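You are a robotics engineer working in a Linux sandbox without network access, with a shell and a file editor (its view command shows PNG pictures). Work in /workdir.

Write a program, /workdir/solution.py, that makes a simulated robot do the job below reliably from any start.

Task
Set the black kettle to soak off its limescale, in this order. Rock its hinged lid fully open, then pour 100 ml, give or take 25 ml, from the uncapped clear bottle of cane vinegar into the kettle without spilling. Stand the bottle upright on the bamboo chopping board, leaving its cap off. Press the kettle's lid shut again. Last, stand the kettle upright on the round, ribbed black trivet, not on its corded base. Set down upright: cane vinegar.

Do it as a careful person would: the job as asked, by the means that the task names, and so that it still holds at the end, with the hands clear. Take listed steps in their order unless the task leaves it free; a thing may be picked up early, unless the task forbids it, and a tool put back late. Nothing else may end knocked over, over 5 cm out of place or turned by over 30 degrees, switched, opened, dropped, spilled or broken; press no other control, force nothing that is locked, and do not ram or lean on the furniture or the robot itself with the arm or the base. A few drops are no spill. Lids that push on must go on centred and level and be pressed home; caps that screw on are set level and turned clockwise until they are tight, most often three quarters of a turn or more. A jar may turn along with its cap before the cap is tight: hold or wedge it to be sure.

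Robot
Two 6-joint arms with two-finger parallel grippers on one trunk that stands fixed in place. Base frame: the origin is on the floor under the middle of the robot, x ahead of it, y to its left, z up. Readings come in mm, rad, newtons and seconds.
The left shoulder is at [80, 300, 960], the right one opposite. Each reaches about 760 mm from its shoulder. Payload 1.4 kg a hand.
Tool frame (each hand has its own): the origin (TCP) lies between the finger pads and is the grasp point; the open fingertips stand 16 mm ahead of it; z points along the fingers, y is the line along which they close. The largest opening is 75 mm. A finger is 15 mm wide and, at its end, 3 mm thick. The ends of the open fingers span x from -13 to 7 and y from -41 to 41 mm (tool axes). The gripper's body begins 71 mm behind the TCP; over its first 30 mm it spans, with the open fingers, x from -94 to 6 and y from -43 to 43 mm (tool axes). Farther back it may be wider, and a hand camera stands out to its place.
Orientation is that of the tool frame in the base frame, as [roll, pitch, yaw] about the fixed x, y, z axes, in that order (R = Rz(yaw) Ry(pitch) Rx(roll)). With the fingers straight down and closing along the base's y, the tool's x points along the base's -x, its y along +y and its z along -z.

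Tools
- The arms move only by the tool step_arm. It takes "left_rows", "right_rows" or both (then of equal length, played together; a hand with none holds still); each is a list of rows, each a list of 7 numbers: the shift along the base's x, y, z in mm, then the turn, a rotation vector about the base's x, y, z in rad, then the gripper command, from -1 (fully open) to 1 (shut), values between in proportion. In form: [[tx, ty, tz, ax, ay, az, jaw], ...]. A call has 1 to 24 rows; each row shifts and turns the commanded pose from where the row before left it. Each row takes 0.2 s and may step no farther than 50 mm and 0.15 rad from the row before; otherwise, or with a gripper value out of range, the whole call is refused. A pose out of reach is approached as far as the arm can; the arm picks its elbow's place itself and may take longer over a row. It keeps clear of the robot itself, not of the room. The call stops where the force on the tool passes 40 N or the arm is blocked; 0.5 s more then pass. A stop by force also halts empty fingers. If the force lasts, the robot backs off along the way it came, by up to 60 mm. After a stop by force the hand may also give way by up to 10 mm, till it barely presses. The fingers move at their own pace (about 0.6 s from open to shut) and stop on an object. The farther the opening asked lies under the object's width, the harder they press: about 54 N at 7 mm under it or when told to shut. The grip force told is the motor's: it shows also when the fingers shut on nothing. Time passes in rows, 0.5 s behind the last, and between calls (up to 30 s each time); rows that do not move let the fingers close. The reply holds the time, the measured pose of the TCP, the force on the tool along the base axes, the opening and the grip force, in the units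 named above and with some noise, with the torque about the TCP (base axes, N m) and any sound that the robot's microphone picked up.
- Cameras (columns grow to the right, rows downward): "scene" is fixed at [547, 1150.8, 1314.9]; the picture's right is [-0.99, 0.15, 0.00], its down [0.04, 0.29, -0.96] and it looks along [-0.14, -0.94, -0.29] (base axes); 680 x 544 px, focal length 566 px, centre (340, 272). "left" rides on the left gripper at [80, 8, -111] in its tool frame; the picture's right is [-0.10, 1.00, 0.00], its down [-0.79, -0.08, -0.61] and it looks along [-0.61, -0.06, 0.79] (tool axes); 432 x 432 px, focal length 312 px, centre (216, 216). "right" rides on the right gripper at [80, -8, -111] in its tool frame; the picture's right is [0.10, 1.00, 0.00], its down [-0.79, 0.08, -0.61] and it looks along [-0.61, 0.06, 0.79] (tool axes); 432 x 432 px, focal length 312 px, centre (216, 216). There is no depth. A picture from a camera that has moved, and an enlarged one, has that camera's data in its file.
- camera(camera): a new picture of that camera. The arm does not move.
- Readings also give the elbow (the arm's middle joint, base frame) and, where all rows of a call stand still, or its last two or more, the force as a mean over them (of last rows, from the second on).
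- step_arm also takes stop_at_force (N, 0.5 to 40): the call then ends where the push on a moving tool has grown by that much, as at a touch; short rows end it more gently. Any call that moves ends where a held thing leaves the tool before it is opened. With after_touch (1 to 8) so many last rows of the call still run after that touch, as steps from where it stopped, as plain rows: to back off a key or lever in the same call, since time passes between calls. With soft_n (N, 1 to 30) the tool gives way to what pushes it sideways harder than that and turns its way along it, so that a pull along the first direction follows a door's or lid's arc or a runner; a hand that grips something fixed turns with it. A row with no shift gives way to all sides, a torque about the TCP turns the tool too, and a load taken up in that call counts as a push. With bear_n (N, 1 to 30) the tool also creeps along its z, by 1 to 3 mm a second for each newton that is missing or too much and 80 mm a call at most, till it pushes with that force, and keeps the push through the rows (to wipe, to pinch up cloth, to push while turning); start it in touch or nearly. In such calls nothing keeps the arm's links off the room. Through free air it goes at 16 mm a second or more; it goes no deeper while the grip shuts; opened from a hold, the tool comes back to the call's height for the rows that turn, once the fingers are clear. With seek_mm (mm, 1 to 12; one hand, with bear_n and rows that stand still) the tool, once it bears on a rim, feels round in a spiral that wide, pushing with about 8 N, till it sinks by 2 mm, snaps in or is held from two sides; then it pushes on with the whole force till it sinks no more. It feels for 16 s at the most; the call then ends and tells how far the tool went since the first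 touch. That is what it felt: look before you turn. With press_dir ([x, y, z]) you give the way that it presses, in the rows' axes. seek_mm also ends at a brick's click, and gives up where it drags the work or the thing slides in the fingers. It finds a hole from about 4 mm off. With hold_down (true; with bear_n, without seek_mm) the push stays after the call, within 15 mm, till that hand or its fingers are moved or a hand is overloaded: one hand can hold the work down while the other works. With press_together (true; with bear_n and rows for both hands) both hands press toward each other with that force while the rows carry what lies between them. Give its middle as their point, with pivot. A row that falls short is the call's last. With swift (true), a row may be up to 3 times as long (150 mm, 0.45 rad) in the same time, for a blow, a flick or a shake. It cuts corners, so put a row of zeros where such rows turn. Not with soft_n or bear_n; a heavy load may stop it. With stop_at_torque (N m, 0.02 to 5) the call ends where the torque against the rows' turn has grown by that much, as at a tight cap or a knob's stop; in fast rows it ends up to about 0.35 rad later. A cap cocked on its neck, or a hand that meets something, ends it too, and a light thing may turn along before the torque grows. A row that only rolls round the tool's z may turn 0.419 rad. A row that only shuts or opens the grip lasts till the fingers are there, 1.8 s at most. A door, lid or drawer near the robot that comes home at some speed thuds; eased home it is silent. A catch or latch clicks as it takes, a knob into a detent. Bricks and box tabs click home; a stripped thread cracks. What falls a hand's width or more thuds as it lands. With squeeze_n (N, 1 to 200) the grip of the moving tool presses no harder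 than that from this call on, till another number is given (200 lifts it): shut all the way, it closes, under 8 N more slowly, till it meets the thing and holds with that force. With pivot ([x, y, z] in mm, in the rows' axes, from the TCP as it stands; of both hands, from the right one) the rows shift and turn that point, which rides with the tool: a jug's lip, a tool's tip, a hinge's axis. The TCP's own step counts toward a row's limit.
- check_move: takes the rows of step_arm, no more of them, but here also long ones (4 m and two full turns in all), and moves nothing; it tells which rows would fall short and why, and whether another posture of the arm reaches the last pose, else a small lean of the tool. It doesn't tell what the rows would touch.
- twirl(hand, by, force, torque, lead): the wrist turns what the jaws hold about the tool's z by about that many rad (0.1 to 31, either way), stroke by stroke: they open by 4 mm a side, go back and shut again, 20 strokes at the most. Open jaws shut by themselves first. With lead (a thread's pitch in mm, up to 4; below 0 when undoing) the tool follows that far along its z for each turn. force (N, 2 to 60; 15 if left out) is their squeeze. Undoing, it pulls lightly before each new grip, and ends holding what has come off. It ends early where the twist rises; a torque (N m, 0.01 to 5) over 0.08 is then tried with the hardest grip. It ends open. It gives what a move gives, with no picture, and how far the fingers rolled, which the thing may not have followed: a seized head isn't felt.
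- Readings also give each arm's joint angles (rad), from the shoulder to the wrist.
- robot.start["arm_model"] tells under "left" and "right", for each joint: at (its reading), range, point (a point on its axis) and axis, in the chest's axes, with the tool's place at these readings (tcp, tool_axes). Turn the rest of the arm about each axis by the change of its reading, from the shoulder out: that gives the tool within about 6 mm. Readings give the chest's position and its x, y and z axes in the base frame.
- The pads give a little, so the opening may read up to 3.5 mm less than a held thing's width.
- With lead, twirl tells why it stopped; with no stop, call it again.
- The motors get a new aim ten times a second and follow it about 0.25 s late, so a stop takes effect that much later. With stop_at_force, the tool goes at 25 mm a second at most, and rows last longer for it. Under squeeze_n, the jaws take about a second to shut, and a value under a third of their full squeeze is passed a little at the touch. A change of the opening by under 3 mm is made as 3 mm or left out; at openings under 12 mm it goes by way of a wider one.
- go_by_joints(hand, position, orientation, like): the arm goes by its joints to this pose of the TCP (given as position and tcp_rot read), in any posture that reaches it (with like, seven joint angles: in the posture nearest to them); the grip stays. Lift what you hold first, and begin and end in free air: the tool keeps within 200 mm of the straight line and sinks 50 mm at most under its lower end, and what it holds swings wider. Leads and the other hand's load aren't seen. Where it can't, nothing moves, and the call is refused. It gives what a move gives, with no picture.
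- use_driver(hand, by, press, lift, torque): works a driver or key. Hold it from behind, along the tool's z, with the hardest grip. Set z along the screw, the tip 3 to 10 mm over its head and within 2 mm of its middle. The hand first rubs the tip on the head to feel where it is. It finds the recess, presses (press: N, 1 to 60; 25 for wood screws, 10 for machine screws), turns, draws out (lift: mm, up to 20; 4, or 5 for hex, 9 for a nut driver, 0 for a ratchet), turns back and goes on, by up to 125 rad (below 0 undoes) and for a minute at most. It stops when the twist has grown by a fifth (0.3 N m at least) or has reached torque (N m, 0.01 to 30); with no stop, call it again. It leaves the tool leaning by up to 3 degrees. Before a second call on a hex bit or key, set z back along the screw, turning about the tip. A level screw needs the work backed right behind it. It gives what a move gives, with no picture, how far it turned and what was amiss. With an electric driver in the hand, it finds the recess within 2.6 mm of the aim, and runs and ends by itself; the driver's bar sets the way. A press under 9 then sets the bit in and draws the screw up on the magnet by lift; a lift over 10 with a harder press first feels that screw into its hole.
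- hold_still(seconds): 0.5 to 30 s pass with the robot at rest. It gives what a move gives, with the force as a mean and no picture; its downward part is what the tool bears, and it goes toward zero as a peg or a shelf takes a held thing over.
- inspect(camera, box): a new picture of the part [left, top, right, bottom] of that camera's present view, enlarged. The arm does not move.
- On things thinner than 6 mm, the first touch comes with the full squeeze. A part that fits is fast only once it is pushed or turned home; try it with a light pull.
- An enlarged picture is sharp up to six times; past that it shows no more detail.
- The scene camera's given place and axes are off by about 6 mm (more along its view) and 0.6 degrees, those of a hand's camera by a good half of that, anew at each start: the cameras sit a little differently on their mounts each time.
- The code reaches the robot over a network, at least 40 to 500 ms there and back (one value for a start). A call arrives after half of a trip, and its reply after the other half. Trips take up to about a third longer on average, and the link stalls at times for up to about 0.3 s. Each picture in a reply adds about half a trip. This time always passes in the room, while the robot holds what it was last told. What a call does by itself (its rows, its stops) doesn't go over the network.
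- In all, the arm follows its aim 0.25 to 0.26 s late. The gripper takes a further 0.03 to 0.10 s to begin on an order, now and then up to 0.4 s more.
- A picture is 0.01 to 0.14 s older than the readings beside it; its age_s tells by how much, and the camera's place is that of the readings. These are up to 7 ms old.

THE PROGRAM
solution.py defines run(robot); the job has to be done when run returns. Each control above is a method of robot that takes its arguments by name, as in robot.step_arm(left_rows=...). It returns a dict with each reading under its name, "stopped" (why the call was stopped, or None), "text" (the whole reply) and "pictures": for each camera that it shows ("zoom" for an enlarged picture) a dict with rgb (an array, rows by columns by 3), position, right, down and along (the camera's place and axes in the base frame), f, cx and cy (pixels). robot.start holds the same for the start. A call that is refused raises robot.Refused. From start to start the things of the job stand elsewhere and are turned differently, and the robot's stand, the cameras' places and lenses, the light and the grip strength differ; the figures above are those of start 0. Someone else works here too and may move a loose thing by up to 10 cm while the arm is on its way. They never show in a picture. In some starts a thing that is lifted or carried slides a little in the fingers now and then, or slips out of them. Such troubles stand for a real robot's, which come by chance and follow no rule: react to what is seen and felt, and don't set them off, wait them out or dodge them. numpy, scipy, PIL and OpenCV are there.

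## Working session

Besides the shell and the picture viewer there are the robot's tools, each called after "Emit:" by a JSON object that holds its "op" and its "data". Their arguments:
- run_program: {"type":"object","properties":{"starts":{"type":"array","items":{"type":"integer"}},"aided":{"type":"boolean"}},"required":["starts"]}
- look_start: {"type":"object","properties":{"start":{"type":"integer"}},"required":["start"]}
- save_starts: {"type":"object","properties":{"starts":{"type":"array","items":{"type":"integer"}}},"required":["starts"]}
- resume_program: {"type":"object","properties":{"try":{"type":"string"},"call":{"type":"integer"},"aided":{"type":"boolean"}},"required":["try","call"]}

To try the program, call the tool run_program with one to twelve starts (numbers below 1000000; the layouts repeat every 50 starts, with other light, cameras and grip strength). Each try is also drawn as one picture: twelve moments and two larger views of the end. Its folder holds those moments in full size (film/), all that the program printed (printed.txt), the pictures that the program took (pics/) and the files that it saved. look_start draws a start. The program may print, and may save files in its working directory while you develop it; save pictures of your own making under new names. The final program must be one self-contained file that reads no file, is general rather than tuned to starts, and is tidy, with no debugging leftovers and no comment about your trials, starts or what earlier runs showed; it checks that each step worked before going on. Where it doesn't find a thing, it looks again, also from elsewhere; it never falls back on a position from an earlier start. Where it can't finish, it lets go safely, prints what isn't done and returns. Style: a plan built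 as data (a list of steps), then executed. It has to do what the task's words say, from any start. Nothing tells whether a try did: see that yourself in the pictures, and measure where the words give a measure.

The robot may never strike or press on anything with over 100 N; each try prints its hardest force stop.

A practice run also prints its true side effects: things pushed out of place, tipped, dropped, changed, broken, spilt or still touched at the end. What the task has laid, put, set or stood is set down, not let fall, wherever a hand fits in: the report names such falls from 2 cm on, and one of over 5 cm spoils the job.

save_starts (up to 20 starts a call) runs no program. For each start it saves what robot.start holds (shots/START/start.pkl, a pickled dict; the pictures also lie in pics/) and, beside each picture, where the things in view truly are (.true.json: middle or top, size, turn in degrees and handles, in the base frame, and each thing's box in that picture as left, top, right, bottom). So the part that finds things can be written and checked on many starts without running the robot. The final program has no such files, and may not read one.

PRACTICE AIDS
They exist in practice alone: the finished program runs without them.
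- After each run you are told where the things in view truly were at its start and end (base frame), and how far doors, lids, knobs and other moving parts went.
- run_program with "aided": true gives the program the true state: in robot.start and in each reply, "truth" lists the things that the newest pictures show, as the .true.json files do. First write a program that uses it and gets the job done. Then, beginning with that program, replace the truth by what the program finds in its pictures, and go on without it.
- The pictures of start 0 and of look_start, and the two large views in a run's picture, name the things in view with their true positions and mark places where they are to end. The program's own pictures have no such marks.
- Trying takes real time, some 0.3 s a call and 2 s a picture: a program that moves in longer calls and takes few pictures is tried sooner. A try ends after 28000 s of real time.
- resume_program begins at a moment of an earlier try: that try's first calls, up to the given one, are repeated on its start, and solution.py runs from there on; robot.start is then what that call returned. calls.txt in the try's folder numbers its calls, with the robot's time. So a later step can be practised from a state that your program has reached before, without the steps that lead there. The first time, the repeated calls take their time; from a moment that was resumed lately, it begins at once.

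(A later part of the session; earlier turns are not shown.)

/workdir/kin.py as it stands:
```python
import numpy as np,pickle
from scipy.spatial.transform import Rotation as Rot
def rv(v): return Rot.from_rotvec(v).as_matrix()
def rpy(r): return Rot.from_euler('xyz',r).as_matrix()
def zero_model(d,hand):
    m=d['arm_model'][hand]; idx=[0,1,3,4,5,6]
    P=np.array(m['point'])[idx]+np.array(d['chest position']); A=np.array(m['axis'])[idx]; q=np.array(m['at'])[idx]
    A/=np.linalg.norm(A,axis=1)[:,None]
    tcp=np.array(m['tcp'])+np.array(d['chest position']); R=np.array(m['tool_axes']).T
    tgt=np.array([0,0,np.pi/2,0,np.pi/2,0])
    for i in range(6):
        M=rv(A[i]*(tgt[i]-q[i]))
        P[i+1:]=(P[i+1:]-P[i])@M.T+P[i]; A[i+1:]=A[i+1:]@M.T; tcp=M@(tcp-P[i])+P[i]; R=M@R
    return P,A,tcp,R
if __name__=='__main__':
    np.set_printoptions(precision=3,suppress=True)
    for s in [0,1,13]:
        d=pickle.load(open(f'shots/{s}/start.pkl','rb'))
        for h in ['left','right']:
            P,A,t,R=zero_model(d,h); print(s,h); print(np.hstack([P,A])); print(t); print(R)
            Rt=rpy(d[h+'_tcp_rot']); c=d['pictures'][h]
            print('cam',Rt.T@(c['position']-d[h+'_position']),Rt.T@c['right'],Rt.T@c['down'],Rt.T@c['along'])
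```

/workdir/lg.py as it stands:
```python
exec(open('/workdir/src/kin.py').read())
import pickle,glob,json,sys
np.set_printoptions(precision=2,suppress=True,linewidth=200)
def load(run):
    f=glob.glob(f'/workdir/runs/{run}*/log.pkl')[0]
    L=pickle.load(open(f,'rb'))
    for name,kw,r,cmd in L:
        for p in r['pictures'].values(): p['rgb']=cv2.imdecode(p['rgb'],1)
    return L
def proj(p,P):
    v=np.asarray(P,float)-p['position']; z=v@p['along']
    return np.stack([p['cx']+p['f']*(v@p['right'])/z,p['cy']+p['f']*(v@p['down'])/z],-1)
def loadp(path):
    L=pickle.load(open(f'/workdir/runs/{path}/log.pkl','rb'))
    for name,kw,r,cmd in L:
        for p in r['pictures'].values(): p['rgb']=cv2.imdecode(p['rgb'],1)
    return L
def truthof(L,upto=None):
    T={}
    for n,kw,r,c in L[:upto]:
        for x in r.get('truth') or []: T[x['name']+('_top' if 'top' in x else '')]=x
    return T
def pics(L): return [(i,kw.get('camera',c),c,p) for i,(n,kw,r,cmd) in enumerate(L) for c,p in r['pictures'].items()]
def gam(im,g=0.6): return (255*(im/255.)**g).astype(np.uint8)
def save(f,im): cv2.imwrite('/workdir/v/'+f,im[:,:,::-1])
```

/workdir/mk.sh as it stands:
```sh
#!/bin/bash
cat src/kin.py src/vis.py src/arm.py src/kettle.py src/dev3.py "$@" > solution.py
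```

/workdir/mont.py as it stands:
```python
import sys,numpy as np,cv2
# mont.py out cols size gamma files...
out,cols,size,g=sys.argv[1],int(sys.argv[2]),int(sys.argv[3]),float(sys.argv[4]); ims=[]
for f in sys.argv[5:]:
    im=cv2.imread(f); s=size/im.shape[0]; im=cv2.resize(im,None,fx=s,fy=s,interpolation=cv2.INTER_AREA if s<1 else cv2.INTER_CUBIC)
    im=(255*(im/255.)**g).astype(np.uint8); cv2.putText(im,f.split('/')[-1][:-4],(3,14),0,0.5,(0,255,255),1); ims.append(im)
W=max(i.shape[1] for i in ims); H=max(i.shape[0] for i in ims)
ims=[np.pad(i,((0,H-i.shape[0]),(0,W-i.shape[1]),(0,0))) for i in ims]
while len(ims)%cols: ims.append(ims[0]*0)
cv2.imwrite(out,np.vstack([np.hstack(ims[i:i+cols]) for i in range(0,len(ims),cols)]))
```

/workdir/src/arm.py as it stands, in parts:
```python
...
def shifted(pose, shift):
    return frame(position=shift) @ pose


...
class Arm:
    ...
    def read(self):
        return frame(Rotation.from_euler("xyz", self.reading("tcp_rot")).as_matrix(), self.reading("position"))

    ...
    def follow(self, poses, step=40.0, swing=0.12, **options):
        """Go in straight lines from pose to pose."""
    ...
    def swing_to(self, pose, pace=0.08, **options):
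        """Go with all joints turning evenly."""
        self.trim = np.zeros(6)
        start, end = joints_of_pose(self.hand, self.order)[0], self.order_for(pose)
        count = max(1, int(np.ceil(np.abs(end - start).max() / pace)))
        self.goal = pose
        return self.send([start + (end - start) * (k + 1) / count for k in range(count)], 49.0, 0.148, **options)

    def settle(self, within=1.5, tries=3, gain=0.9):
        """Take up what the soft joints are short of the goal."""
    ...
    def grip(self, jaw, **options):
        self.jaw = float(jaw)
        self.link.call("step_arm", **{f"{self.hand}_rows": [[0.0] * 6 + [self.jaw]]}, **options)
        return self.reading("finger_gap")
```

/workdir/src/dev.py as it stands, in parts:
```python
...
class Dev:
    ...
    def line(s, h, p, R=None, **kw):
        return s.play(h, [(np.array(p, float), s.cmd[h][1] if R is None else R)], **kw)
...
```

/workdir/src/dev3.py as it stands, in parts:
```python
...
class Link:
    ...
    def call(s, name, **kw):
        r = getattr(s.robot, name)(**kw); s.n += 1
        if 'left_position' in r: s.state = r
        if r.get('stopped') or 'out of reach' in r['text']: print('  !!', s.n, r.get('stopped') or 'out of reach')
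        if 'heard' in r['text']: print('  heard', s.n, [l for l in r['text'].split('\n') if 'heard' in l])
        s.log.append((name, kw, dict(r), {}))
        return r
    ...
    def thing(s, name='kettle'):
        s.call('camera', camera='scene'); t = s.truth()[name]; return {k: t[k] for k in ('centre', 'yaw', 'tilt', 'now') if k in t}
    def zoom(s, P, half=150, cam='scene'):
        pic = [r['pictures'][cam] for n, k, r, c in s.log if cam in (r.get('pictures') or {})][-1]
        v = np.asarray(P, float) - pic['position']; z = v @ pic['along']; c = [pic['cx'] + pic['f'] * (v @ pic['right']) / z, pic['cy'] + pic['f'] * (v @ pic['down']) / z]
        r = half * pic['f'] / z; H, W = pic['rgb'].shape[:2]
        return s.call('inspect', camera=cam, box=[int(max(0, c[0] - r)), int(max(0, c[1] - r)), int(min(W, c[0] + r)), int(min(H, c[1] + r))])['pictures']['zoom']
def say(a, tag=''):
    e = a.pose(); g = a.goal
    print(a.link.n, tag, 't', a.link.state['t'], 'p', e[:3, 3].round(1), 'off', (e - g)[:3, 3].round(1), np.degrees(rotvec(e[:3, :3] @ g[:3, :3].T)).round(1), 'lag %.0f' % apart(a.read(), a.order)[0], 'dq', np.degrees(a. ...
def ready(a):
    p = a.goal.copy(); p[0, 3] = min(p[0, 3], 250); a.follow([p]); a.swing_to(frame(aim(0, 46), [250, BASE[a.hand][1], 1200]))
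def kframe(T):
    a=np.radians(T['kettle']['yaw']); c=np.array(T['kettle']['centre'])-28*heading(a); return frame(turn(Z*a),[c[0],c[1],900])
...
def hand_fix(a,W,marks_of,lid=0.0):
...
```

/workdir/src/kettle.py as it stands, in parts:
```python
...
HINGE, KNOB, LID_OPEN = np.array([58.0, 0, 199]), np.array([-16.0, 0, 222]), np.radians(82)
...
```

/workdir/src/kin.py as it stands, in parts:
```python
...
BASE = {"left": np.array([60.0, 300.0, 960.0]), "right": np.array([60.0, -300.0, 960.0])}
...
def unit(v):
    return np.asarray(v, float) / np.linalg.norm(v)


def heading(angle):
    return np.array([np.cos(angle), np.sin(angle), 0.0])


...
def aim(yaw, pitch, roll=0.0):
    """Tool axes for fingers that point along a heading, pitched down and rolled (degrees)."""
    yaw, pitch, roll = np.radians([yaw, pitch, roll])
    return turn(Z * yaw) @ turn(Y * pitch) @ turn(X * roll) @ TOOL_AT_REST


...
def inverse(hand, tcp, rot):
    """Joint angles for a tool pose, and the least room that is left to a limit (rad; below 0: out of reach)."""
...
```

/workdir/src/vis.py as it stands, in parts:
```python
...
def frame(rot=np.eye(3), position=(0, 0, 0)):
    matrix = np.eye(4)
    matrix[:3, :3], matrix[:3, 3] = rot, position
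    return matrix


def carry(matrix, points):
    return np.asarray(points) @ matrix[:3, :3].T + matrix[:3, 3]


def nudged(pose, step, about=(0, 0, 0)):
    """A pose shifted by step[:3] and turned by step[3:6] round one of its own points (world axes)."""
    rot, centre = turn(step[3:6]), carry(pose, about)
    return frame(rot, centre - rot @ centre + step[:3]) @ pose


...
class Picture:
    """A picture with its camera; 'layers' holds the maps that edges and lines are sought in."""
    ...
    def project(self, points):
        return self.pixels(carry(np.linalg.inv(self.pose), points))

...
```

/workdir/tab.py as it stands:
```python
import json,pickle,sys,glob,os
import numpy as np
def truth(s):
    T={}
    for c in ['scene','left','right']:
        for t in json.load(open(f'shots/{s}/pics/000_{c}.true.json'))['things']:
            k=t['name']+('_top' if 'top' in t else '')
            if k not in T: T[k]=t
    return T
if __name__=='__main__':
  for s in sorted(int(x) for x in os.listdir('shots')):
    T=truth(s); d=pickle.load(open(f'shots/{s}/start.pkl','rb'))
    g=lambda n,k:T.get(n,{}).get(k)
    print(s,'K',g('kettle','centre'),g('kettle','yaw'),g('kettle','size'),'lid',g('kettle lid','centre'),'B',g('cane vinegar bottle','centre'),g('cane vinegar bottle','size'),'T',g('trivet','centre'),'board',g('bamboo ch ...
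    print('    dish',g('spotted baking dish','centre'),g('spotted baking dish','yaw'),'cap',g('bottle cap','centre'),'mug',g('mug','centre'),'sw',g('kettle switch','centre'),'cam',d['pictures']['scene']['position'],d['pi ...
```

```bash
cd /workdir && cat > r1.py <<'EOF'
exec(open('lg.py').read())
for f in ['vis','arm','kettle']: exec(open(f'src/{f}.py').read())
from tab import truth
for s in range(20):
    T=truth(s); psi=T['kettle']['yaw']; c=np.array(T['kettle']['centre'])-28*heading(np.radians(psi)); b=np.array(T['bamboo chopping board']['centre']); off=np.r_[b[:2]-[515,469],0]
    k=np.r_[c[:2],1122]; out=[]
    for pitch in (20,30,40):
        ok=[h for h in range(-120,121,5) if inverse('right',k-7*aim(h,pitch)[:,2],aim(h,pitch))[1]>0.06 and inverse('right',k-45*aim(h,pitch)[:,2],aim(h,pitch))[1]>0.02]
        out.append((min(ok),max(ok),len(ok)*5-5) if ok else None)
    d=lambda p:round(np.linalg.norm((np.array(p)+off-c)[:2]))
    tv=np.array(T['trivet']['centre']) if 'trivet' in T else np.zeros(3)
    print(s,psi,c[:2].round(),off[:2],out,'mug',d([430,-460,0]),'base',d([699,-387,0]),'basket',d([743,-44,0]),'trivet',round(np.linalg.norm((tv-c)[:2])),'edge',round(c[0]-328-off[0]),'rL',round(np.linalg.norm((c-BASE['left'])[:2])))
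EOF
python3 r1.py
```

```text
0 122.0 [ 484. -261.] [0. 0.] [(-50, 60, 110), (-50, 60, 110), (-40, 50, 90)] mug 206 base 249 basket 338 trivet 306 edge 156 rL 703
1 60.0 [ 521. -240.] [100.   0.] [(-50, 65, 115), (-45, 60, 105), (-35, 50, 85)] mug 220 base 314 basket 377 trivet 264 edge 93 rL 710
2 -118.0 [ 486. -148.] [50. 50.] [(-40, 75, 115), (-35, 70, 105), (-25, 65, 90)] mug 262 base 324 basket 343 trivet 235 edge 108 rL 619
3 2.0 [ 490. -140.] [50. 50.] [(-35, 80, 115), (-30, 75, 105), (-25, 65, 90)] mug 270 base 325 basket 336 trivet 233 edge 112 rL 615
4 -154.0 [ 613. -324.] [ 150. -100.] [(-50, 45, 95), (-35, 30, 65), None] mug 239 base 287 basket 333 trivet 283 edge 135 rL 834
5 -87.0 [ 561. -161.] [50. 50.] [(-40, 70, 110), (-30, 60, 90), (-5, 40, 45)] mug 262 base 258 basket 286 trivet 202 edge 183 rL 681
6 117.0 [ 538. -231.] [50.  0.] [(-50, 65, 115), (-40, 60, 100), (-30, 45, 75)] mug 236 base 263 basket 316 trivet 292 edge 160 rL 714
7 -79.0 [ 551. -204.] [100.   0.] [(-45, 65, 110), (-35, 60, 95), (-20, 40, 60)] mug 257 base 309 basket 333 trivet 238 edge 123 rL 703
8 14.0 [ 558. -307.] [ 150. -100.] [(-55, 55, 110), (-50, 45, 95), (-35, 30, 65)] mug 254 base 342 basket 373 trivet 248 edge 80 rL 785
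9 176.0 [ 578. -241.] [100. -50.] [(-45, 60, 105), (-35, 50, 85), (-15, 30, 45)] mug 273 base 295 basket 303 trivet 246 edge 150 rL 749
10 -17.0 [ 491. -198.] [50.  0.] [(-45, 70, 115), (-40, 65, 105), (-30, 60, 90)] mug 262 base 320 basket 339 trivet 220 edge 113 rL 659
11 -132.0 [ 531. -239.] [ 50. -50.] [(-50, 65, 115), (-45, 60, 105), (-30, 45, 75)] mug 276 base 295 basket 300 trivet 243 edge 153 rL 716
12 -96.0 [ 537. -269.] [ 50. -50.] [(-55, 60, 115), (-45, 55, 100), (-35, 40, 75)] mug 247 base 270 basket 310 trivet 255 edge 159 rL 743
13 4.0 [ 405. -138.] [ 0. 50.] [(-30, 80, 110), (-25, 80, 105), (-20, 70, 90)] mug 273 base 355 basket 367 trivet 428 edge 77 rL 558
14 73.0 [ 573. -330.] [100. -50.] [(-55, 50, 105), (-50, 40, 90), (-30, 25, 55)] mug 185 base 250 basket 359 trivet 323 edge 145 rL 812
15 -121.0 [ 565. -199.] [100.   0.] [(-40, 65, 105), (-35, 55, 90), (-15, 35, 50)] mug 263 base 300 basket 318 trivet 242 edge 137 rL 710
16 -116.0 [ 439. -189.] [0. 0.] [(-40, 70, 110), (-35, 70, 105), (-30, 65, 95)] mug 271 base 327 basket 336 trivet 219 edge 111 rL 619
17 -163.0 [ 602. -330.] [ 150. -100.] [(-55, 45, 100), (-40, 35, 75), None] mug 231 base 293 basket 345 trivet 269 edge 124 rL 831
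18 86.0 [ 541. -233.] [50.  0.] [(-50, 65, 115), (-40, 55, 95), (-30, 45, 75)] mug 235 base 259 basket 315 trivet 280 edge 163 rL 718
19 40.0 [ 559. -346.] [ 150. -100.] [(-60, 50, 110), (-50, 40, 90), (-35, 25, 60)] mug 215 base 323 basket 391 trivet 276 edge 81 rL 816
```

```bash
cd /workdir && cat > e11.py <<'EOF'
def main(d,l,r):
    ready(r); ready(l); a=r
    for h0,h1,shift,sq in [(-35,45,[0,0,0],200),(-35,45,[-30,40,0],200),(45,-35,[0,0,0],25),(0,0,[0,-50,0],200)]:
        d.call('camera',camera='scene'); T=d.truth(); K=kframe(T); k=carry(K,KNOB); R=aim(h0,33); z=R[:,2]
        a.trim[:]=0; a.swing_to(frame(R,k-z*110-[0,0,5])); hand_fix(a,K,kettle_marks)
        a.follow([frame(R,k-z*40)]); a.settle(); a.follow([frame(R,k-z*4)],10); a.settle(); say(a,'at')
        a.grip(1,squeeze_n=sq); say(a,'grip'); d.zoom(k,110); g=a.goal; print(d.thing())
        for part in range(4):
            P=[]
            for t in np.linspace(part/4,(part+1)/4,6)[1:]:
                P.append(nudged(K,np.r_[np.array(shift)*t,0,0,np.radians(h1-h0)*t])@np.linalg.inv(K)@g)
            a.follow(P,8,.06); say(a,'turn'); print('   ',d.thing(),d.truth()['kettle lid']['now'],kframe(d.truth())[:2,3]-K[:2,3])
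        d.zoom(k,110); a.grip(-0.2); print('   ',d.thing()); a.follow([shifted(a.goal,[0,0,25]-a.goal[:3,2]*50)]); a.grip(-1)
EOF
./mk.sh e11.py
```

```text
(no output)
```

Emit:
{"op": "run_program", "data": {"starts": [0], "aided": true}}

```text
start 0: the program ran to its end; ended at 124 s after 97 calls; force stops 0; side effects: none; picture: runs/020_start0/film.png
truly, at the start (base frame, mm): kettle lid middle [484.0, -261.0, 1099.0], turned to -0.0 degrees (shut 0.0, open 82.0); cane vinegar bottle middle [594.0, 169.0, 1001.0], turned -107.0 degrees; kettle middle [469.0, -237.0, 998.0], turned 122.0 degrees; chopping board top [510.0, 470.0, 918.0], turned -90.0 degrees; trivet top [430.0, 40.0, 918.0], turned -90.0 degrees; bottle cap middle [450.0, 190.0, 909.0], turned -90.0 degrees; mug middle [430.0, -460.0, 947.0], turned -150.0 degrees; spotted baking dish middle [450.0, 500.0, 939.0], turned -105.0 degrees; browned chicken drumstick middle [480.0, 464.0, 947.0], turned -90.0 degrees; browned chicken thigh middle [434.0, 540.0, 946.0], turned -90.0 degrees; bamboo chopping board middle [515.0, 469.0, 914.0], turned -92.0 degrees; trivet middle [430.0, 40.0, 909.0], turned -90.0 degrees; kettle switch middle [539.0, -166.0, 922.0], turned to -0.0 degrees (shut 0.0, open 14.0)
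truly, at the end (base frame, mm): kettle lid middle [465.0, -253.0, 1099.0], turned to -0.0 degrees (shut 0.0, open 82.0); cane vinegar bottle middle [594.0, 169.0, 1001.0], turned -107.0 degrees; kettle middle [440.0, -267.0, 998.0], turned -150.0 degrees; chopping board top [510.0, 470.0, 918.0], turned -90.0 degrees; trivet top [430.0, 40.0, 918.0], turned -90.0 degrees; kettle switch middle [372.0, -195.0, 922.0], turned to 0.0 degrees (shut 0.0, open 14.0); bottle cap middle [450.0, 190.0, 909.0], turned -90.0 degrees; kettle base middle [699.0, -387.0, 911.0], turned 180.0 degrees; spotted baking dish middle [450.0, 500.0, 939.0], turned -105.0 degrees; browned chicken drumstick middle [480.0, 464.0, 947.0], turned -90.0 degrees; trivet middle [430.0, 40.0, 909.0], turned -90.0 degrees; browned chicken thigh middle [434.0, 540.0, 946.0], turned -90.0 degrees; red onion middle [704.0, -80.0, 934.0], turned -92.0 degrees; lime middle [687.0, -33.0, 930.0], turned -92.0 degrees; bamboo chopping board middle [515.0, 469.0, 914.0], turned -92.0 degrees; copper wire basket middle [743.0, -44.0, 950.0], turned -90.0 degrees
truly, parts that move: kettle lid turns from 0 (shut) to 82 (open) degrees: -0 at the start, -0 to 0.5 on the way, -0 at the end; kettle switch turns from 0 (shut) to 14 (open) degrees: -0 at the start, -0 to -0 on the way, 0 at the end
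3, -2.3, 3.5] gap 22.9
{'centre': [457.0, -251.0, 998.0], 'yaw': -88.0, 'tilt': 0}
63 turn t 85.0 p [ 462.2 -204.  1124.5] off [5.  5.2 0.3] [-0.  -1.   1.5] lag 5 dq [-0.1  0.1  0.  -1.2  1.5 -1.1] F [3.1, -0.6, 4.1] gap 22.9
    {'centre': [455.0, -248.0, 998.0], 'yaw': -102.0, 'tilt': 0} -0.0 [5.29 2.43]
65 turn t 88.6 p [ 466.1 -207.2 1125.1] off [4.2 3.4 0.9] [-0.2 -1.1  1.3] lag 5 dq [-0.3 -0.4  0.5 -1.6  1.2 -1.3] F [-2.1, -3.0, 0.3] gap 22.9
    {'centre': [451.0, -251.0, 998.0], 'yaw': -113.0, 'tilt': 0} -0.0 [ 6.41 -2.19]
67 turn t 91.9 p [ 469.2 -210.1 1125.7] off [3.4 3.4 1.5] [-0.3 -1.3  1. ] lag 4 dq [-0.1 -0.9  1.1 -2.1  0.6 -1.3] F [-2.2, -2.7, 0.2] gap 22.9
    {'centre': [443.0, -249.0, 998.0], 'yaw': -129.0, 'tilt': 0} -0.0 [ 5.09 -4.2 ]
69 turn t 95.3 p [ 471.2 -215.9 1126. ] off [2.8 1.7 1.8] [-0.1 -0.9  0.8] lag 4 dq [-0.4 -1.   0.8 -1.6  0.7 -1.4] F [-3.1, -3.1, 0.2] gap 22.9
    {'centre': [436.0, -246.0, 998.0], 'yaw': -146.0, 'tilt': 0} -0.0 [ 3.68 -7.3 ]
    {'centre': [436.0, -246.0, 998.0], 'yaw': -146.0, 'tilt': 0}
fix right [0.88] tcp err [-2.9  1.4  1.4] rot [ 0.1  1.5 -1.9]
81 at t 108.4 p [ 467.9 -221.7 1123.8] off [-1.2 -0.3 -0.4] [-0.1 -0.  -0.1] lag 3 dq [ 0.4 -0.7  0.7 -0.1 -0.7  0.5] F [-2.4, 0.6, -0.3] gap 74.7
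82 grip t 109.8 p [ 469.4 -221.2 1124.6] off [0.3 0.2 0.4] [ 0.2 -0.3  0.4] lag 2 dq [ 0.1 -0.7  0.7 -0.6  0.1  0.3] F [-0.5, 0.6, 0.9] gap 22.6
{'centre': [436.0, -246.0, 998.0], 'yaw': -147.0, 'tilt': 0}
85 turn t 112.5 p [ 469.4 -225.1 1125.4] off [0.3 8.8 1.2] [ 0.7 -0.2  1.5] lag 10 dq [ 1.1 -0.2  0.  -0.3  0.4  0.6] F [-1.3, 3.6, 1.1] gap 22.6
    {'centre': [435.0, -249.0, 999.0], 'yaw': -145.0, 'tilt': 1} 0.1 [-1.28 -2.6 ]
87 turn t 114.8 p [ 468.9 -232.2 1127.2] off [-0.2 14.2  3. ] [ 2.1 -0.3  2.4] lag 16 dq [ 1.3 -0.3 -0.1 -0.2  1.7  1.5] F [0.7, 3.6, 4.2] gap 22.6
    {'centre': [435.0, -252.0, 1000.0], 'yaw': -145.0, 'tilt': 2} -0.0 [-1.28 -5.6 ]
89 turn t 117.1 p [ 470.  -239.6 1129.2] off [ 0.9 19.3  5. ] [ 3.6 -0.5  3.1] lag 21 dq [ 1.3 -0.2 -0.5 -0.4  3.2  2.4] F [0.2, 5.0, 3.4] gap 22.6
    {'centre': [435.0, -256.0, 1002.0], 'yaw': -144.0, 'tilt': 4} -0.0 [-1.56 -9.2 ]
91 turn t 119.4 p [ 470.2 -248.8 1129.6] off [ 1.1 22.6  5.4] [ 4.1 -0.7  3.9] lag 25 dq [ 1.4 -0.3 -0.4 -0.6  3.9  2.5] F [1.1, 3.3, 3.5] gap 22.6
    {'centre': [437.0, -269.0, 1001.0], 'yaw': -143.0, 'tilt': 4} -0.0 [  0.15 -21.81]
    {'centre': [440.0, -267.0, 998.0], 'yaw': -150.0, 'tilt': 0}
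  heard 96 ['heard: click']
```

```bash
cd /workdir && head -28 runs/020_start0/printed.txt | cut -c1-170;  python3 mont.py v/m.png 4 400 0.7 $(ls runs/020_start0/pics/*zoom.png | head -4)
```

```text
fix right [0.84] tcp err [-3.5 -1.1  1.6] rot [-0.7  1.8 -1.3]
11 at t 15.9 p [ 489.8 -272.3 1123.6] off [ 0.2  0.1 -0.6] [-0.1  0.1  0.3] lag 6 dq [ 0.1 -0.7 -0.   0.  -0.2  0. ] F [-0.3, 1.0, 1.6] gap 75.1
12 grip t 17.8 p [ 492.1 -274.2 1125. ] off [ 2.5 -1.8  0.8] [-0.3 -0.5 -0.4] lag 7 dq [ 0.  -0.4 -0.3 -0.4 -0.9  0.3] F [-2.3, -0.8, 0.5] gap 22.9
{'centre': [471.0, -237.0, 999.0], 'yaw': 122.0, 'tilt': 1}
15 turn t 21.5 p [ 499.7 -269.4 1123.9] off [ 6.5  0.3 -0.3] [ 0.2 -1.1 -1.2] lag 7 dq [ 0.4  0.2 -0.3 -1.3 -1.6  1.3] F [1.8, 1.4, 1.1] gap 22.9
    {'centre': [469.0, -240.0, 998.0], 'yaw': 141.0, 'tilt': 0} -0.0 [6.92 3.12]
17 turn t 24.8 p [ 501.3 -265.6 1123.7] off [ 5.6  0.4 -0.5] [ 0.5 -0.7 -1.2] lag 6 dq [ 0.4  0.  -0.3 -1.  -1.4  1.5] F [3.4, 2.0, 3.7] gap 22.6
    {'centre': [463.0, -249.0, 998.0], 'yaw': 159.0, 'tilt': 0} -0.0 [5.3  1.71]
19 turn t 28.0 p [ 498.2 -262.1 1122.4] off [ 1.4 -0.5 -1.8] [ 0.4 -0.1 -1. ] lag 4 dq [ 0.3 -0.8  0.5 -0.7 -1.   1.4] F [-6.6, 1.3, 0.2] gap 22.6
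    {'centre': [456.0, -259.0, 998.0], 'yaw': 179.0, 'tilt': 0} -0.0 [0.16 1.26]
21 turn t 31.3 p [ 497.  -258.7 1121.2] off [ 0.7 -1.6 -3. ] [ 0.2  0.4 -1.1] lag 3 dq [ 0.1 -0.9  0.7 -0.7 -1.   1.5] F [-5.4, 3.8, -0.5] gap 22.6
    {'centre': [457.0, -270.0, 998.0], 'yaw': -163.0, 'tilt': 0} 0.0 [-0.06 -1.07]
    {'centre': [457.0, -270.0, 998.0], 'yaw': -163.0, 'tilt': 0}
fix right [0.65] tcp err [-0.3 -3.  -1.5] rot [ 0.2  1.1 -2.1]
36 at t 50.2 p [ 496.5 -254.1 1123.8] off [ 0.1  1.1 -0.3] [0.1 0.2 0.3] lag 4 dq [ 0.2 -0.3 -0.2  0.4 -0.3  0.2] F [1.9, 1.6, 2.5] gap 74.7
37 grip t 51.6 p [ 495.6 -256.8 1123.3] off [-0.8 -1.6 -0.8] [-0.4  0.3  0. ] lag 5 dq [ 0.  -0.6  0.3  0.2 -0.7 -0.1] F [2.9, 2.0, 6.5] gap 22.6
{'centre': [457.0, -270.0, 998.0], 'yaw': -162.0, 'tilt': 0}
40 turn t 55.4 p [ 489.9 -244.2 1123.3] off [ 4.1 -2.9 -0.8] [-0.2 -0.6 -1.2] lag 5 dq [ 0.   0.   0.1 -0.7 -1.7  0.6] F [4.4, 2.2, 3.8] gap 22.6
    {'centre': [459.0, -269.0, 998.0], 'yaw': -145.0, 'tilt': 0} 0.4 [-1.84  8.87]
42 turn t 58.7 p [ 478.7 -231.8 1122.7] off [ 4.5 -3.1 -1.4] [-0.3 -0.5 -1.3] lag 5 dq [ 0.1  0.1  0.1 -0.7 -1.8  0.6] F [4.7, 0.4, 4.0] gap 22.6
    {'centre': [458.0, -265.0, 998.0], 'yaw': -125.0, 'tilt': 0} 0.1 [-9.72 19.75]
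44 turn t 62.1 p [ 467.6 -220.7 1121.8] off [ 5.7 -3.  -2.3] [-0.3 -0.6 -1.3] lag 5 dq [ 0.1 -0.1  0.5 -1.3 -1.8  0.7] F [-2.9, -0.4, 0.4] gap 22.6
    {'centre': [459.0, -260.0, 998.0], 'yaw': -107.0, 'tilt': 0} 0.0 [-16.59  28.59]
46 turn t 65.3 p [ 452.6 -213.2 1120.9] off [ 3.1 -4.9 -3.2] [-0.5 -0.  -1.9] lag 5 dq [-0.  -0.7  0.8 -0.9 -2.2  1.2] F [-1.9, 2.5, 0.4] gap 22.6
    {'centre': [457.0, -251.0, 998.0], 'yaw': -87.0, 'tilt': 0} 0.3 [-28.24  38.78]
    {'centre': [457.0, -251.0, 998.0], 'yaw': -87.0, 'tilt': 0}
fix right [0.79] tcp err [-0.2  2.5  1.4] rot [-0.2 -1.2 -1.3]
59 at t 77.7 p [ 451.9 -209.1 1124.5] off [-0.5  0.4  0.3] [-0.1 -0.1 -0.3] lag 5 dq [-0.3 -0.8  0.3 -0.1  0.2  0.1] F [0.0, -1.7, 2.1] gap 74.7
```

View /workdir/v/m.png

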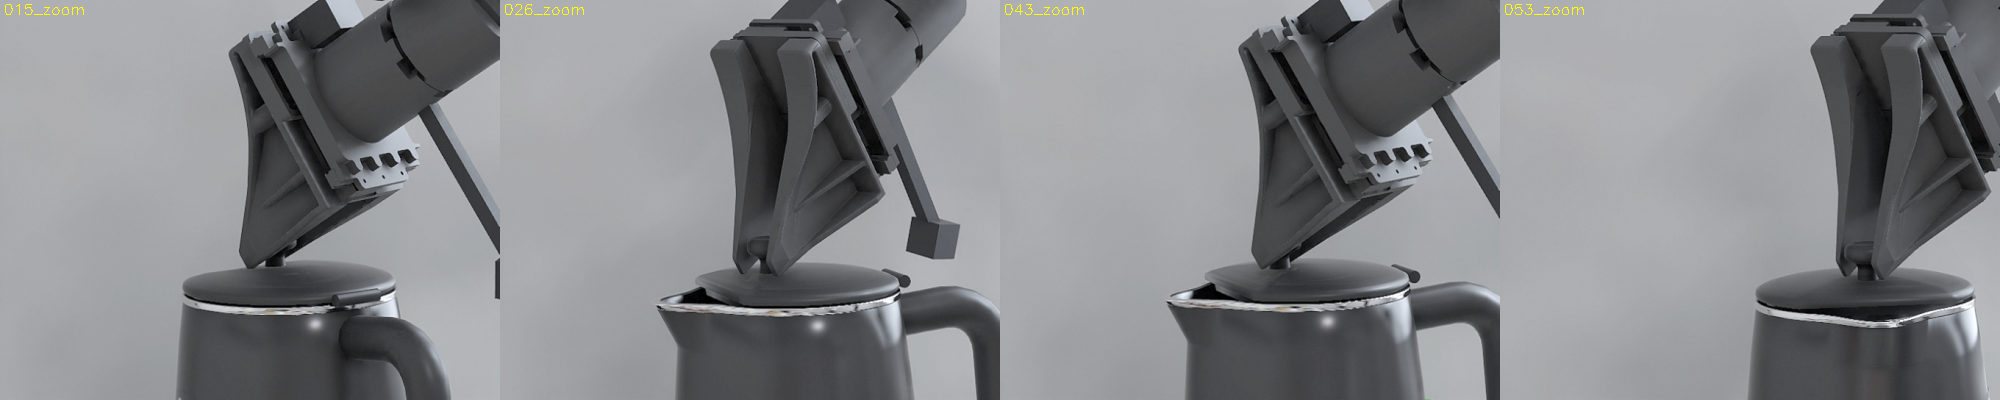

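```bash
cd /workdir && python3 -c "
exec(open('lg.py').read())
import os
for run in ['008_start0','009_start0','010_start0','011_start0','012_start0','013_start0','015_start0']:
  L=loadp(run); t0=0
  for i,(n,kw,r,c) in enumerate(L):
    if n=='step_arm':
        h='left' if 'left_rows' in kw else 'right'; rows=np.array(kw[h+'_rows']); lag=np.linalg.norm(np.array(r[h+'_position'])-c[h][0])
        if r['stopped'] or lag>80: print(run[:3],i,len(rows),'step %.1f'%np.linalg.norm(rows[-1,:3]),'lag %.0f'%lag,'dt %.1f'%(r['t']-t0),(r['stopped'] or '')[8:16],{k:v for k,v in kw.items() if 'rows' not in k})
    t0=r.get('t',t0)
" | head -120
```

```text
009 17 4 step 8.1 lag 84 dt 2.1  {}
009 19 3 step 9.7 lag 112 dt 1.9  {}
009 21 3 step 9.3 lag 143 dt 2.4 in row 3 {}
009 43 4 step 9.9 lag 87 dt 2.1  {}
009 45 3 step 6.8 lag 116 dt 2.4 in row 3 {}
009 68 4 step 8.2 lag 81 dt 2.2  {}
009 70 4 step 9.5 lag 96 dt 2.2  {}
009 72 2 step 7.5 lag 134 dt 2.1 in row 2 {}
009 87 2 step 41.0 lag 58 dt 1.3 in row 2 {}
010 3 1 step 40.0 lag 89 dt 1.5  {}
010 5 1 step 40.0 lag 88 dt 1.5  {}
010 7 4 step 10.0 lag 166 dt 2.6 in row 4 {}
011 1 1 step 44.0 lag 81 dt 1.1  {}
011 14 4 step 0.2 lag 81 dt 1.6  {}
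011 15 3 step 0.0 lag 81 dt 1.4  {}
011 16 4 step 0.2 lag 143 dt 2.1 in row 4 {}
012 1 1 step 44.0 lag 89 dt 1.0  {}
012 2 1 step 44.0 lag 88 dt 1.1  {}
012 3 1 step 44.0 lag 98 dt 1.0  {}
012 4 1 step 20.0 lag 97 dt 1.1  {}
012 5 20 step 3.0 lag 100 dt 4.8  {}
012 6 8 step 2.8 lag 195 dt 2.9 in row 8 {}
012 8 8 step 2.8 lag 51 dt 2.9 in row 8 {}
013 1 1 step 44.0 lag 89 dt 1.0  {}
013 2 1 step 44.0 lag 88 dt 1.1  {}
013 3 1 step 44.0 lag 85 dt 1.0  {}
013 4 1 step 40.0 lag 93 dt 1.1  {}
013 5 4 step 2.0 lag 91 dt 1.6  {'swift': True}
013 6 4 step 2.0 lag 90 dt 1.6  {'swift': True}
013 7 4 step 2.0 lag 90 dt 1.6  {'swift': True}
013 8 4 step 2.0 lag 163 dt 2.1 in row 4 {'stop_at_torque': 5}
013 9 3 step 30.8 lag 96 dt 1.5  {}
013 10 4 step 2.0 lag 94 dt 1.6  {'stop_at_force': 40}
013 11 4 step 2.0 lag 164 dt 2.1 in row 4 {'stop_at_force': 40}
013 12 3 step 31.4 lag 94 dt 1.4  {}
013 13 4 step 2.0 lag 94 dt 1.6  {'soft_n': 30}
013 14 4 step 2.0 lag 164 dt 2.1 in row 4 {'soft_n': 30}
013 15 3 step 31.2 lag 99 dt 1.5  {}
013 16 4 step 2.0 lag 95 dt 1.6  {}
013 17 4 step 2.0 lag 95 dt 1.7  {}
013 18 4 step 2.0 lag 93 dt 1.6  {}
013 21 3 step 0.0 lag 124 dt 1.4  {}
015 16 12 step 7.7 lag 125 dt 3.8 in row 1 {}
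015 20 10 step 7.8 lag 131 dt 3.4 in row 1 {}
015 24 8 step 7.8 lag 120 dt 3.0 in row 8 {}
015 31 7 step 7.9 lag 109 dt 2.8 in row 7 {}
015 38 6 step 7.8 lag 98 dt 2.6 in row 6 {}
015 45 6 step 7.1 lag 90 dt 2.5 in row 6 {}
015 53 5 step 6.9 lag 113 dt 2.3 in row 5 {}
015 66 4 step 6.0 lag 84 dt 2.1 in row 4 {}
015 81 2 step 6.7 lag 87 dt 1.2  {}
015 87 2 step 4.7 lag 100 dt 1.7 in row 2 {}
015 95 7 step 6.1 lag 123 dt 2.7 in row 7 {}
```

```bash
cd /workdir && cat > b1.py <<'EOF'
exec(open('lg.py').read())
for f in ['vis','arm','kettle']: exec(open(f'src/{f}.py').read())
ims=[]
for run in ['005_start1','005_start2','005_start3','005_start8','005_start9','005_start10']:
    L=loadp(run); T=truthof(L,6); B=np.array(T['cane vinegar bottle']['centre']); B[2]=900
    p=[p for i,cam,c,p in pics(L) if c=='zoom'][1]; pic=Picture(p)
    v=B-p['position']; s=unit(np.cross(v,Z))
    # rectify onto the vertical plane through the axis, 5 px per mm
    u,w=np.meshgrid(np.arange(-60,60,.2),np.arange(230,-30,-.2)); P=B+u[...,None]*s+w[...,None]*Z
    im=gam(cv2.remap(p['rgb'],pic.project(P).astype(np.float32),None,cv2.INTER_CUBIC),.8)
    for z in range(-20,230,10): cv2.line(im,(0,(230-z)*5),(25 if z%50 else 60,(230-z)*5),(255,0,0),1)
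    for x in range(-50,60,10): cv2.line(im,((x+60)*5,0),((x+60)*5,25),(255,0,0),1)
    print(run,np.degrees(np.arcsin(-(v[2]+100)/np.linalg.norm(v+[0,0,100]))),T['cane vinegar bottle']['yaw'],np.degrees(np.arctan2(-v[1],-v[0])))
    ims.append(im[:,60:-60])
save('m.png',np.hstack(ims[:5]))
EOF
python3 b1.py
```

```text
005_start1 27.85079823247324 17.0 68.92587190295515
005_start2 18.74054295471669 85.0 74.65683175080346
005_start3 22.39129653296241 74.0 90.5503388788867
005_start8 23.6243261080959 92.0 114.87141446194038
005_start9 27.426179727660983 78.0 120.37051877862007
005_start10 19.31348079586721 -16.0 72.21268626314247
```

View /workdir/v/m.png

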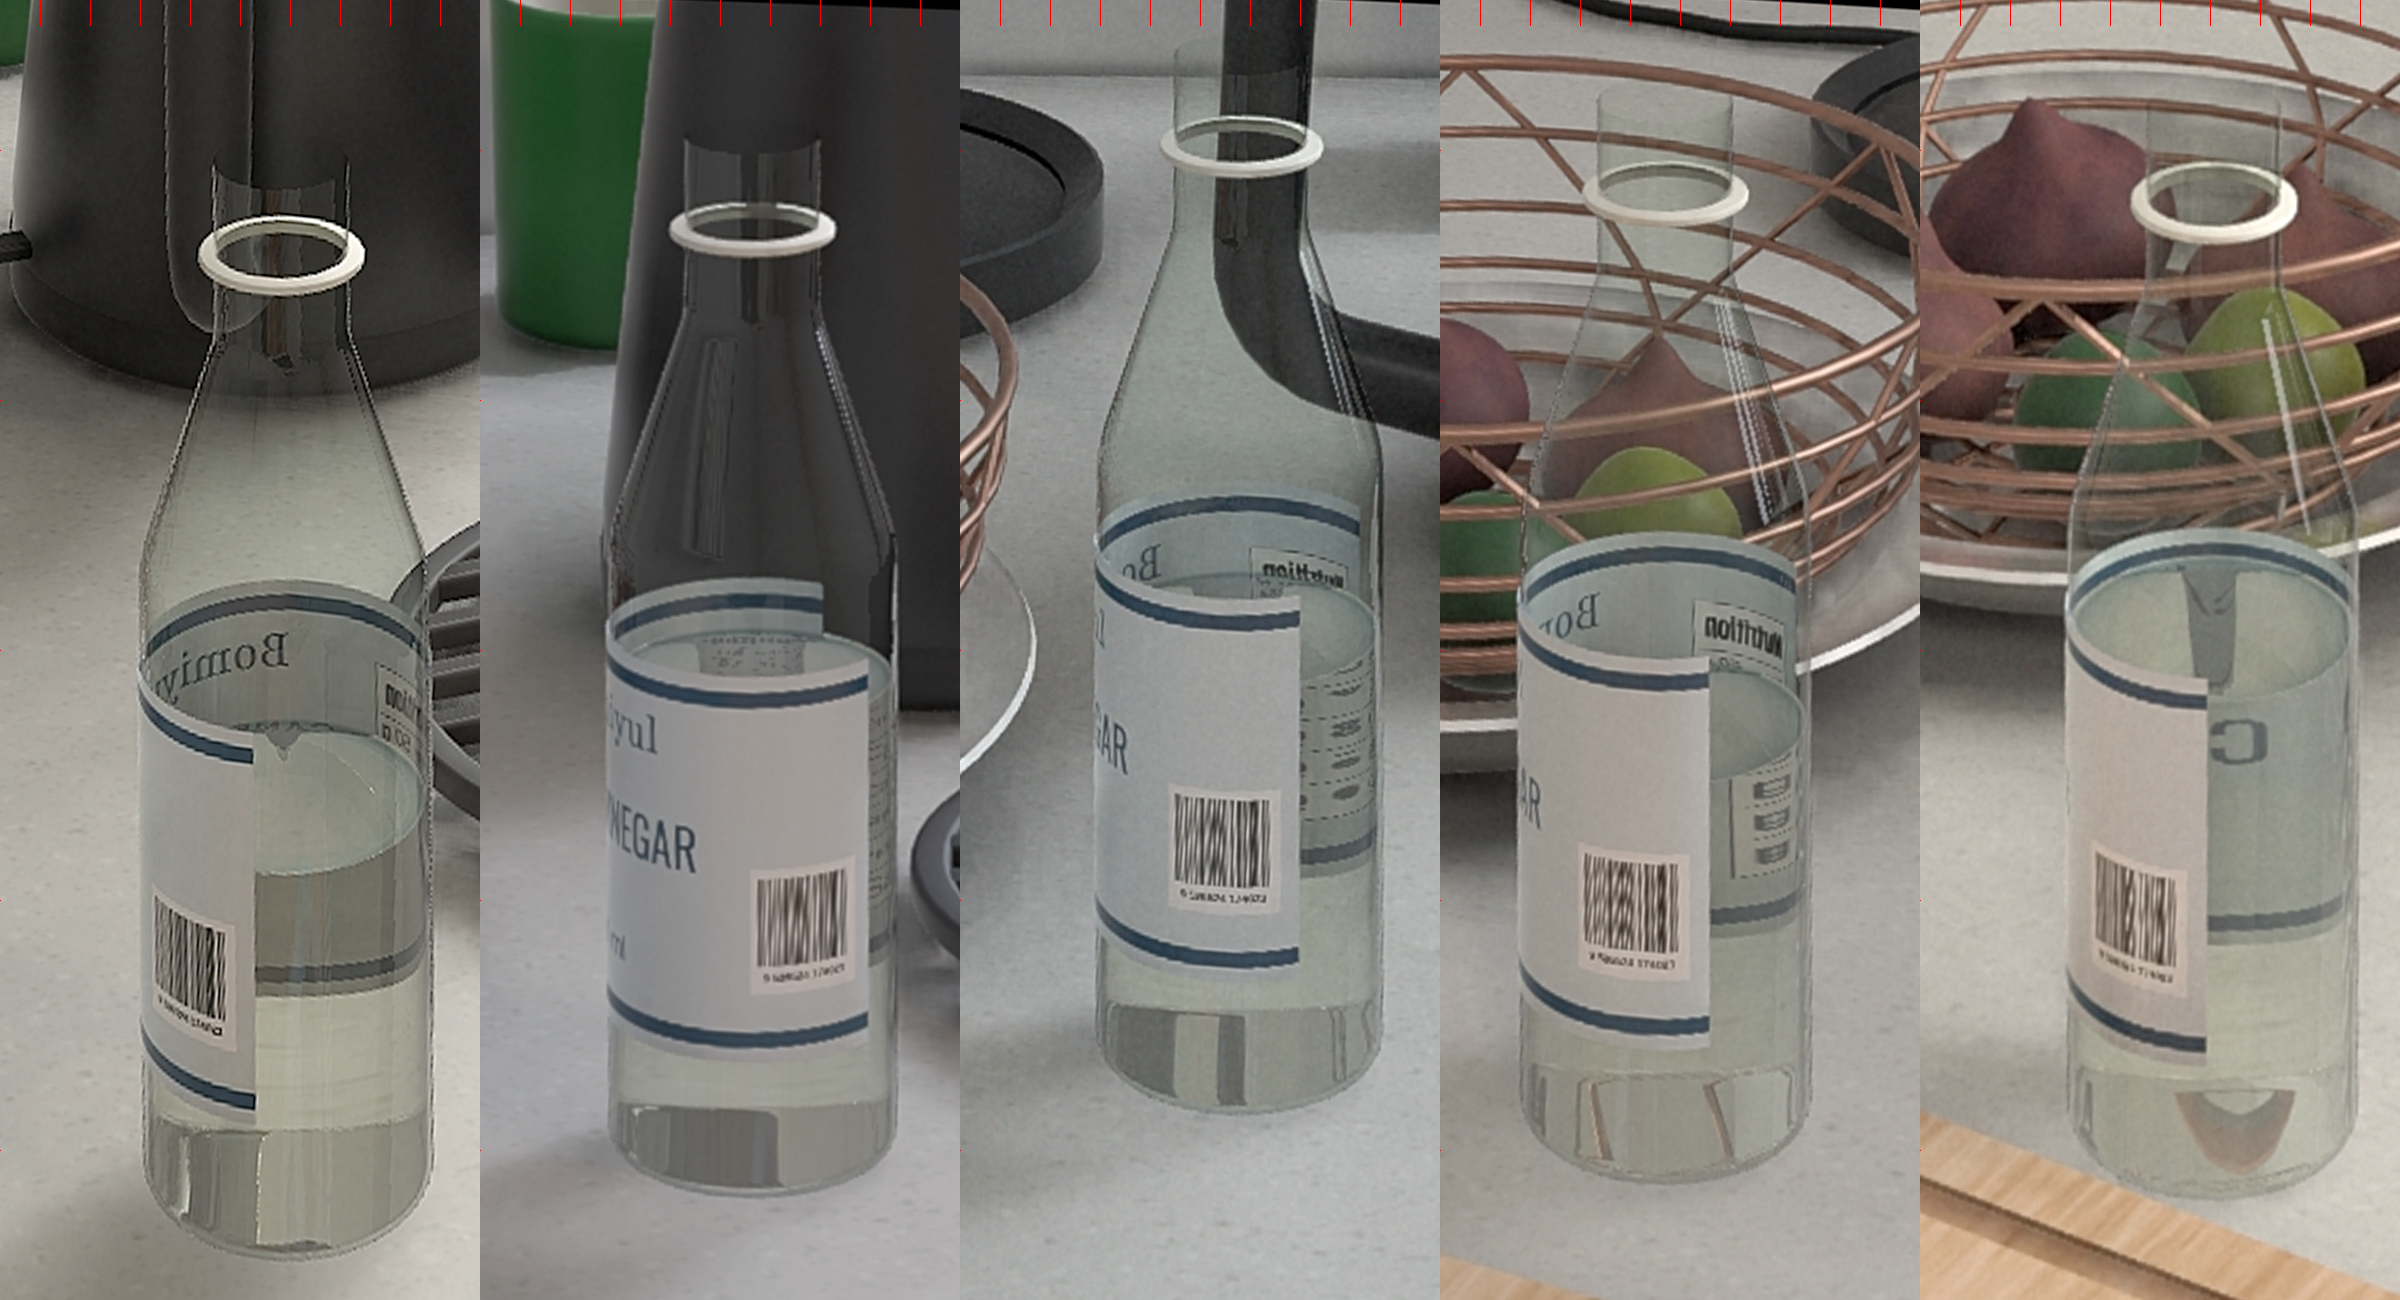

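```bash
cd /workdir && cat > f1.py <<'EOF'
exec(open('lg.py').read())
for f in ['vis','arm','kettle']: exec(open(f'src/{f}.py').read())
for h in ('right','left'):
    acc=[]
    for s in range(20):
        d=pickle.load(open(f'shots/{s}/start.pkl','rb')); p=d['pictures'][h]; pic=Picture(p)
        read=frame(Rotation.from_euler('xyz',d[h+'_tcp_rot']).as_matrix(),d[h+'_position']); m=np.linalg.inv(read)@pic.pose
        if s<3: print(h,p['f'],m[:3,3].round(2),m[:3,2].round(4),m[:3,0].round(4))
        acc.append(p['rgb'])
    acc=np.array(acc); 
    g=acc.mean(3); dark=(g<np.percentile(g.reshape(20,-1),38,axis=1)[:,None,None]).mean(0)
    save(f'f_{h}.png',cv2.resize(np.hstack([gam(np.median(acc,0),.6),np.dstack([dark*255]*3).astype(np.uint8)]),None,fx=2,fy=2,interpolation=cv2.INTER_CUBIC))
    if h=='right': save('m.png',np.vstack([np.hstack([cv2.resize(gam(a[140:230,100:330],.6),None,fx=2,fy=2) for a in acc[r*4:r*4+4]]) for r in range(4)]))
EOF
python3 f1.py
```

```text
right 311.8 [  81.3    -7.76 -110.66] [-0.61  0.06  0.79] [ 0.1  1.  -0. ]
right 311.8 [  81.45   -8.26 -110.26] [-0.61  0.06  0.79] [0.1 1.  0. ]
right 311.8 [  81.56   -7.01 -110.67] [-0.61  0.06  0.79] [0.1 1.  0. ]
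left 311.8 [  80.47    8.6  -110.71] [-0.61 -0.06  0.79] [-0.1  1.  -0. ]
left 311.8 [  80.76    8.21 -110.95] [-0.61 -0.06  0.79] [-0.1  1.   0. ]
left 311.8 [  80.51    8.37 -111.11] [-0.61 -0.06  0.79] [-0.1   0.99 -0.  ]
```

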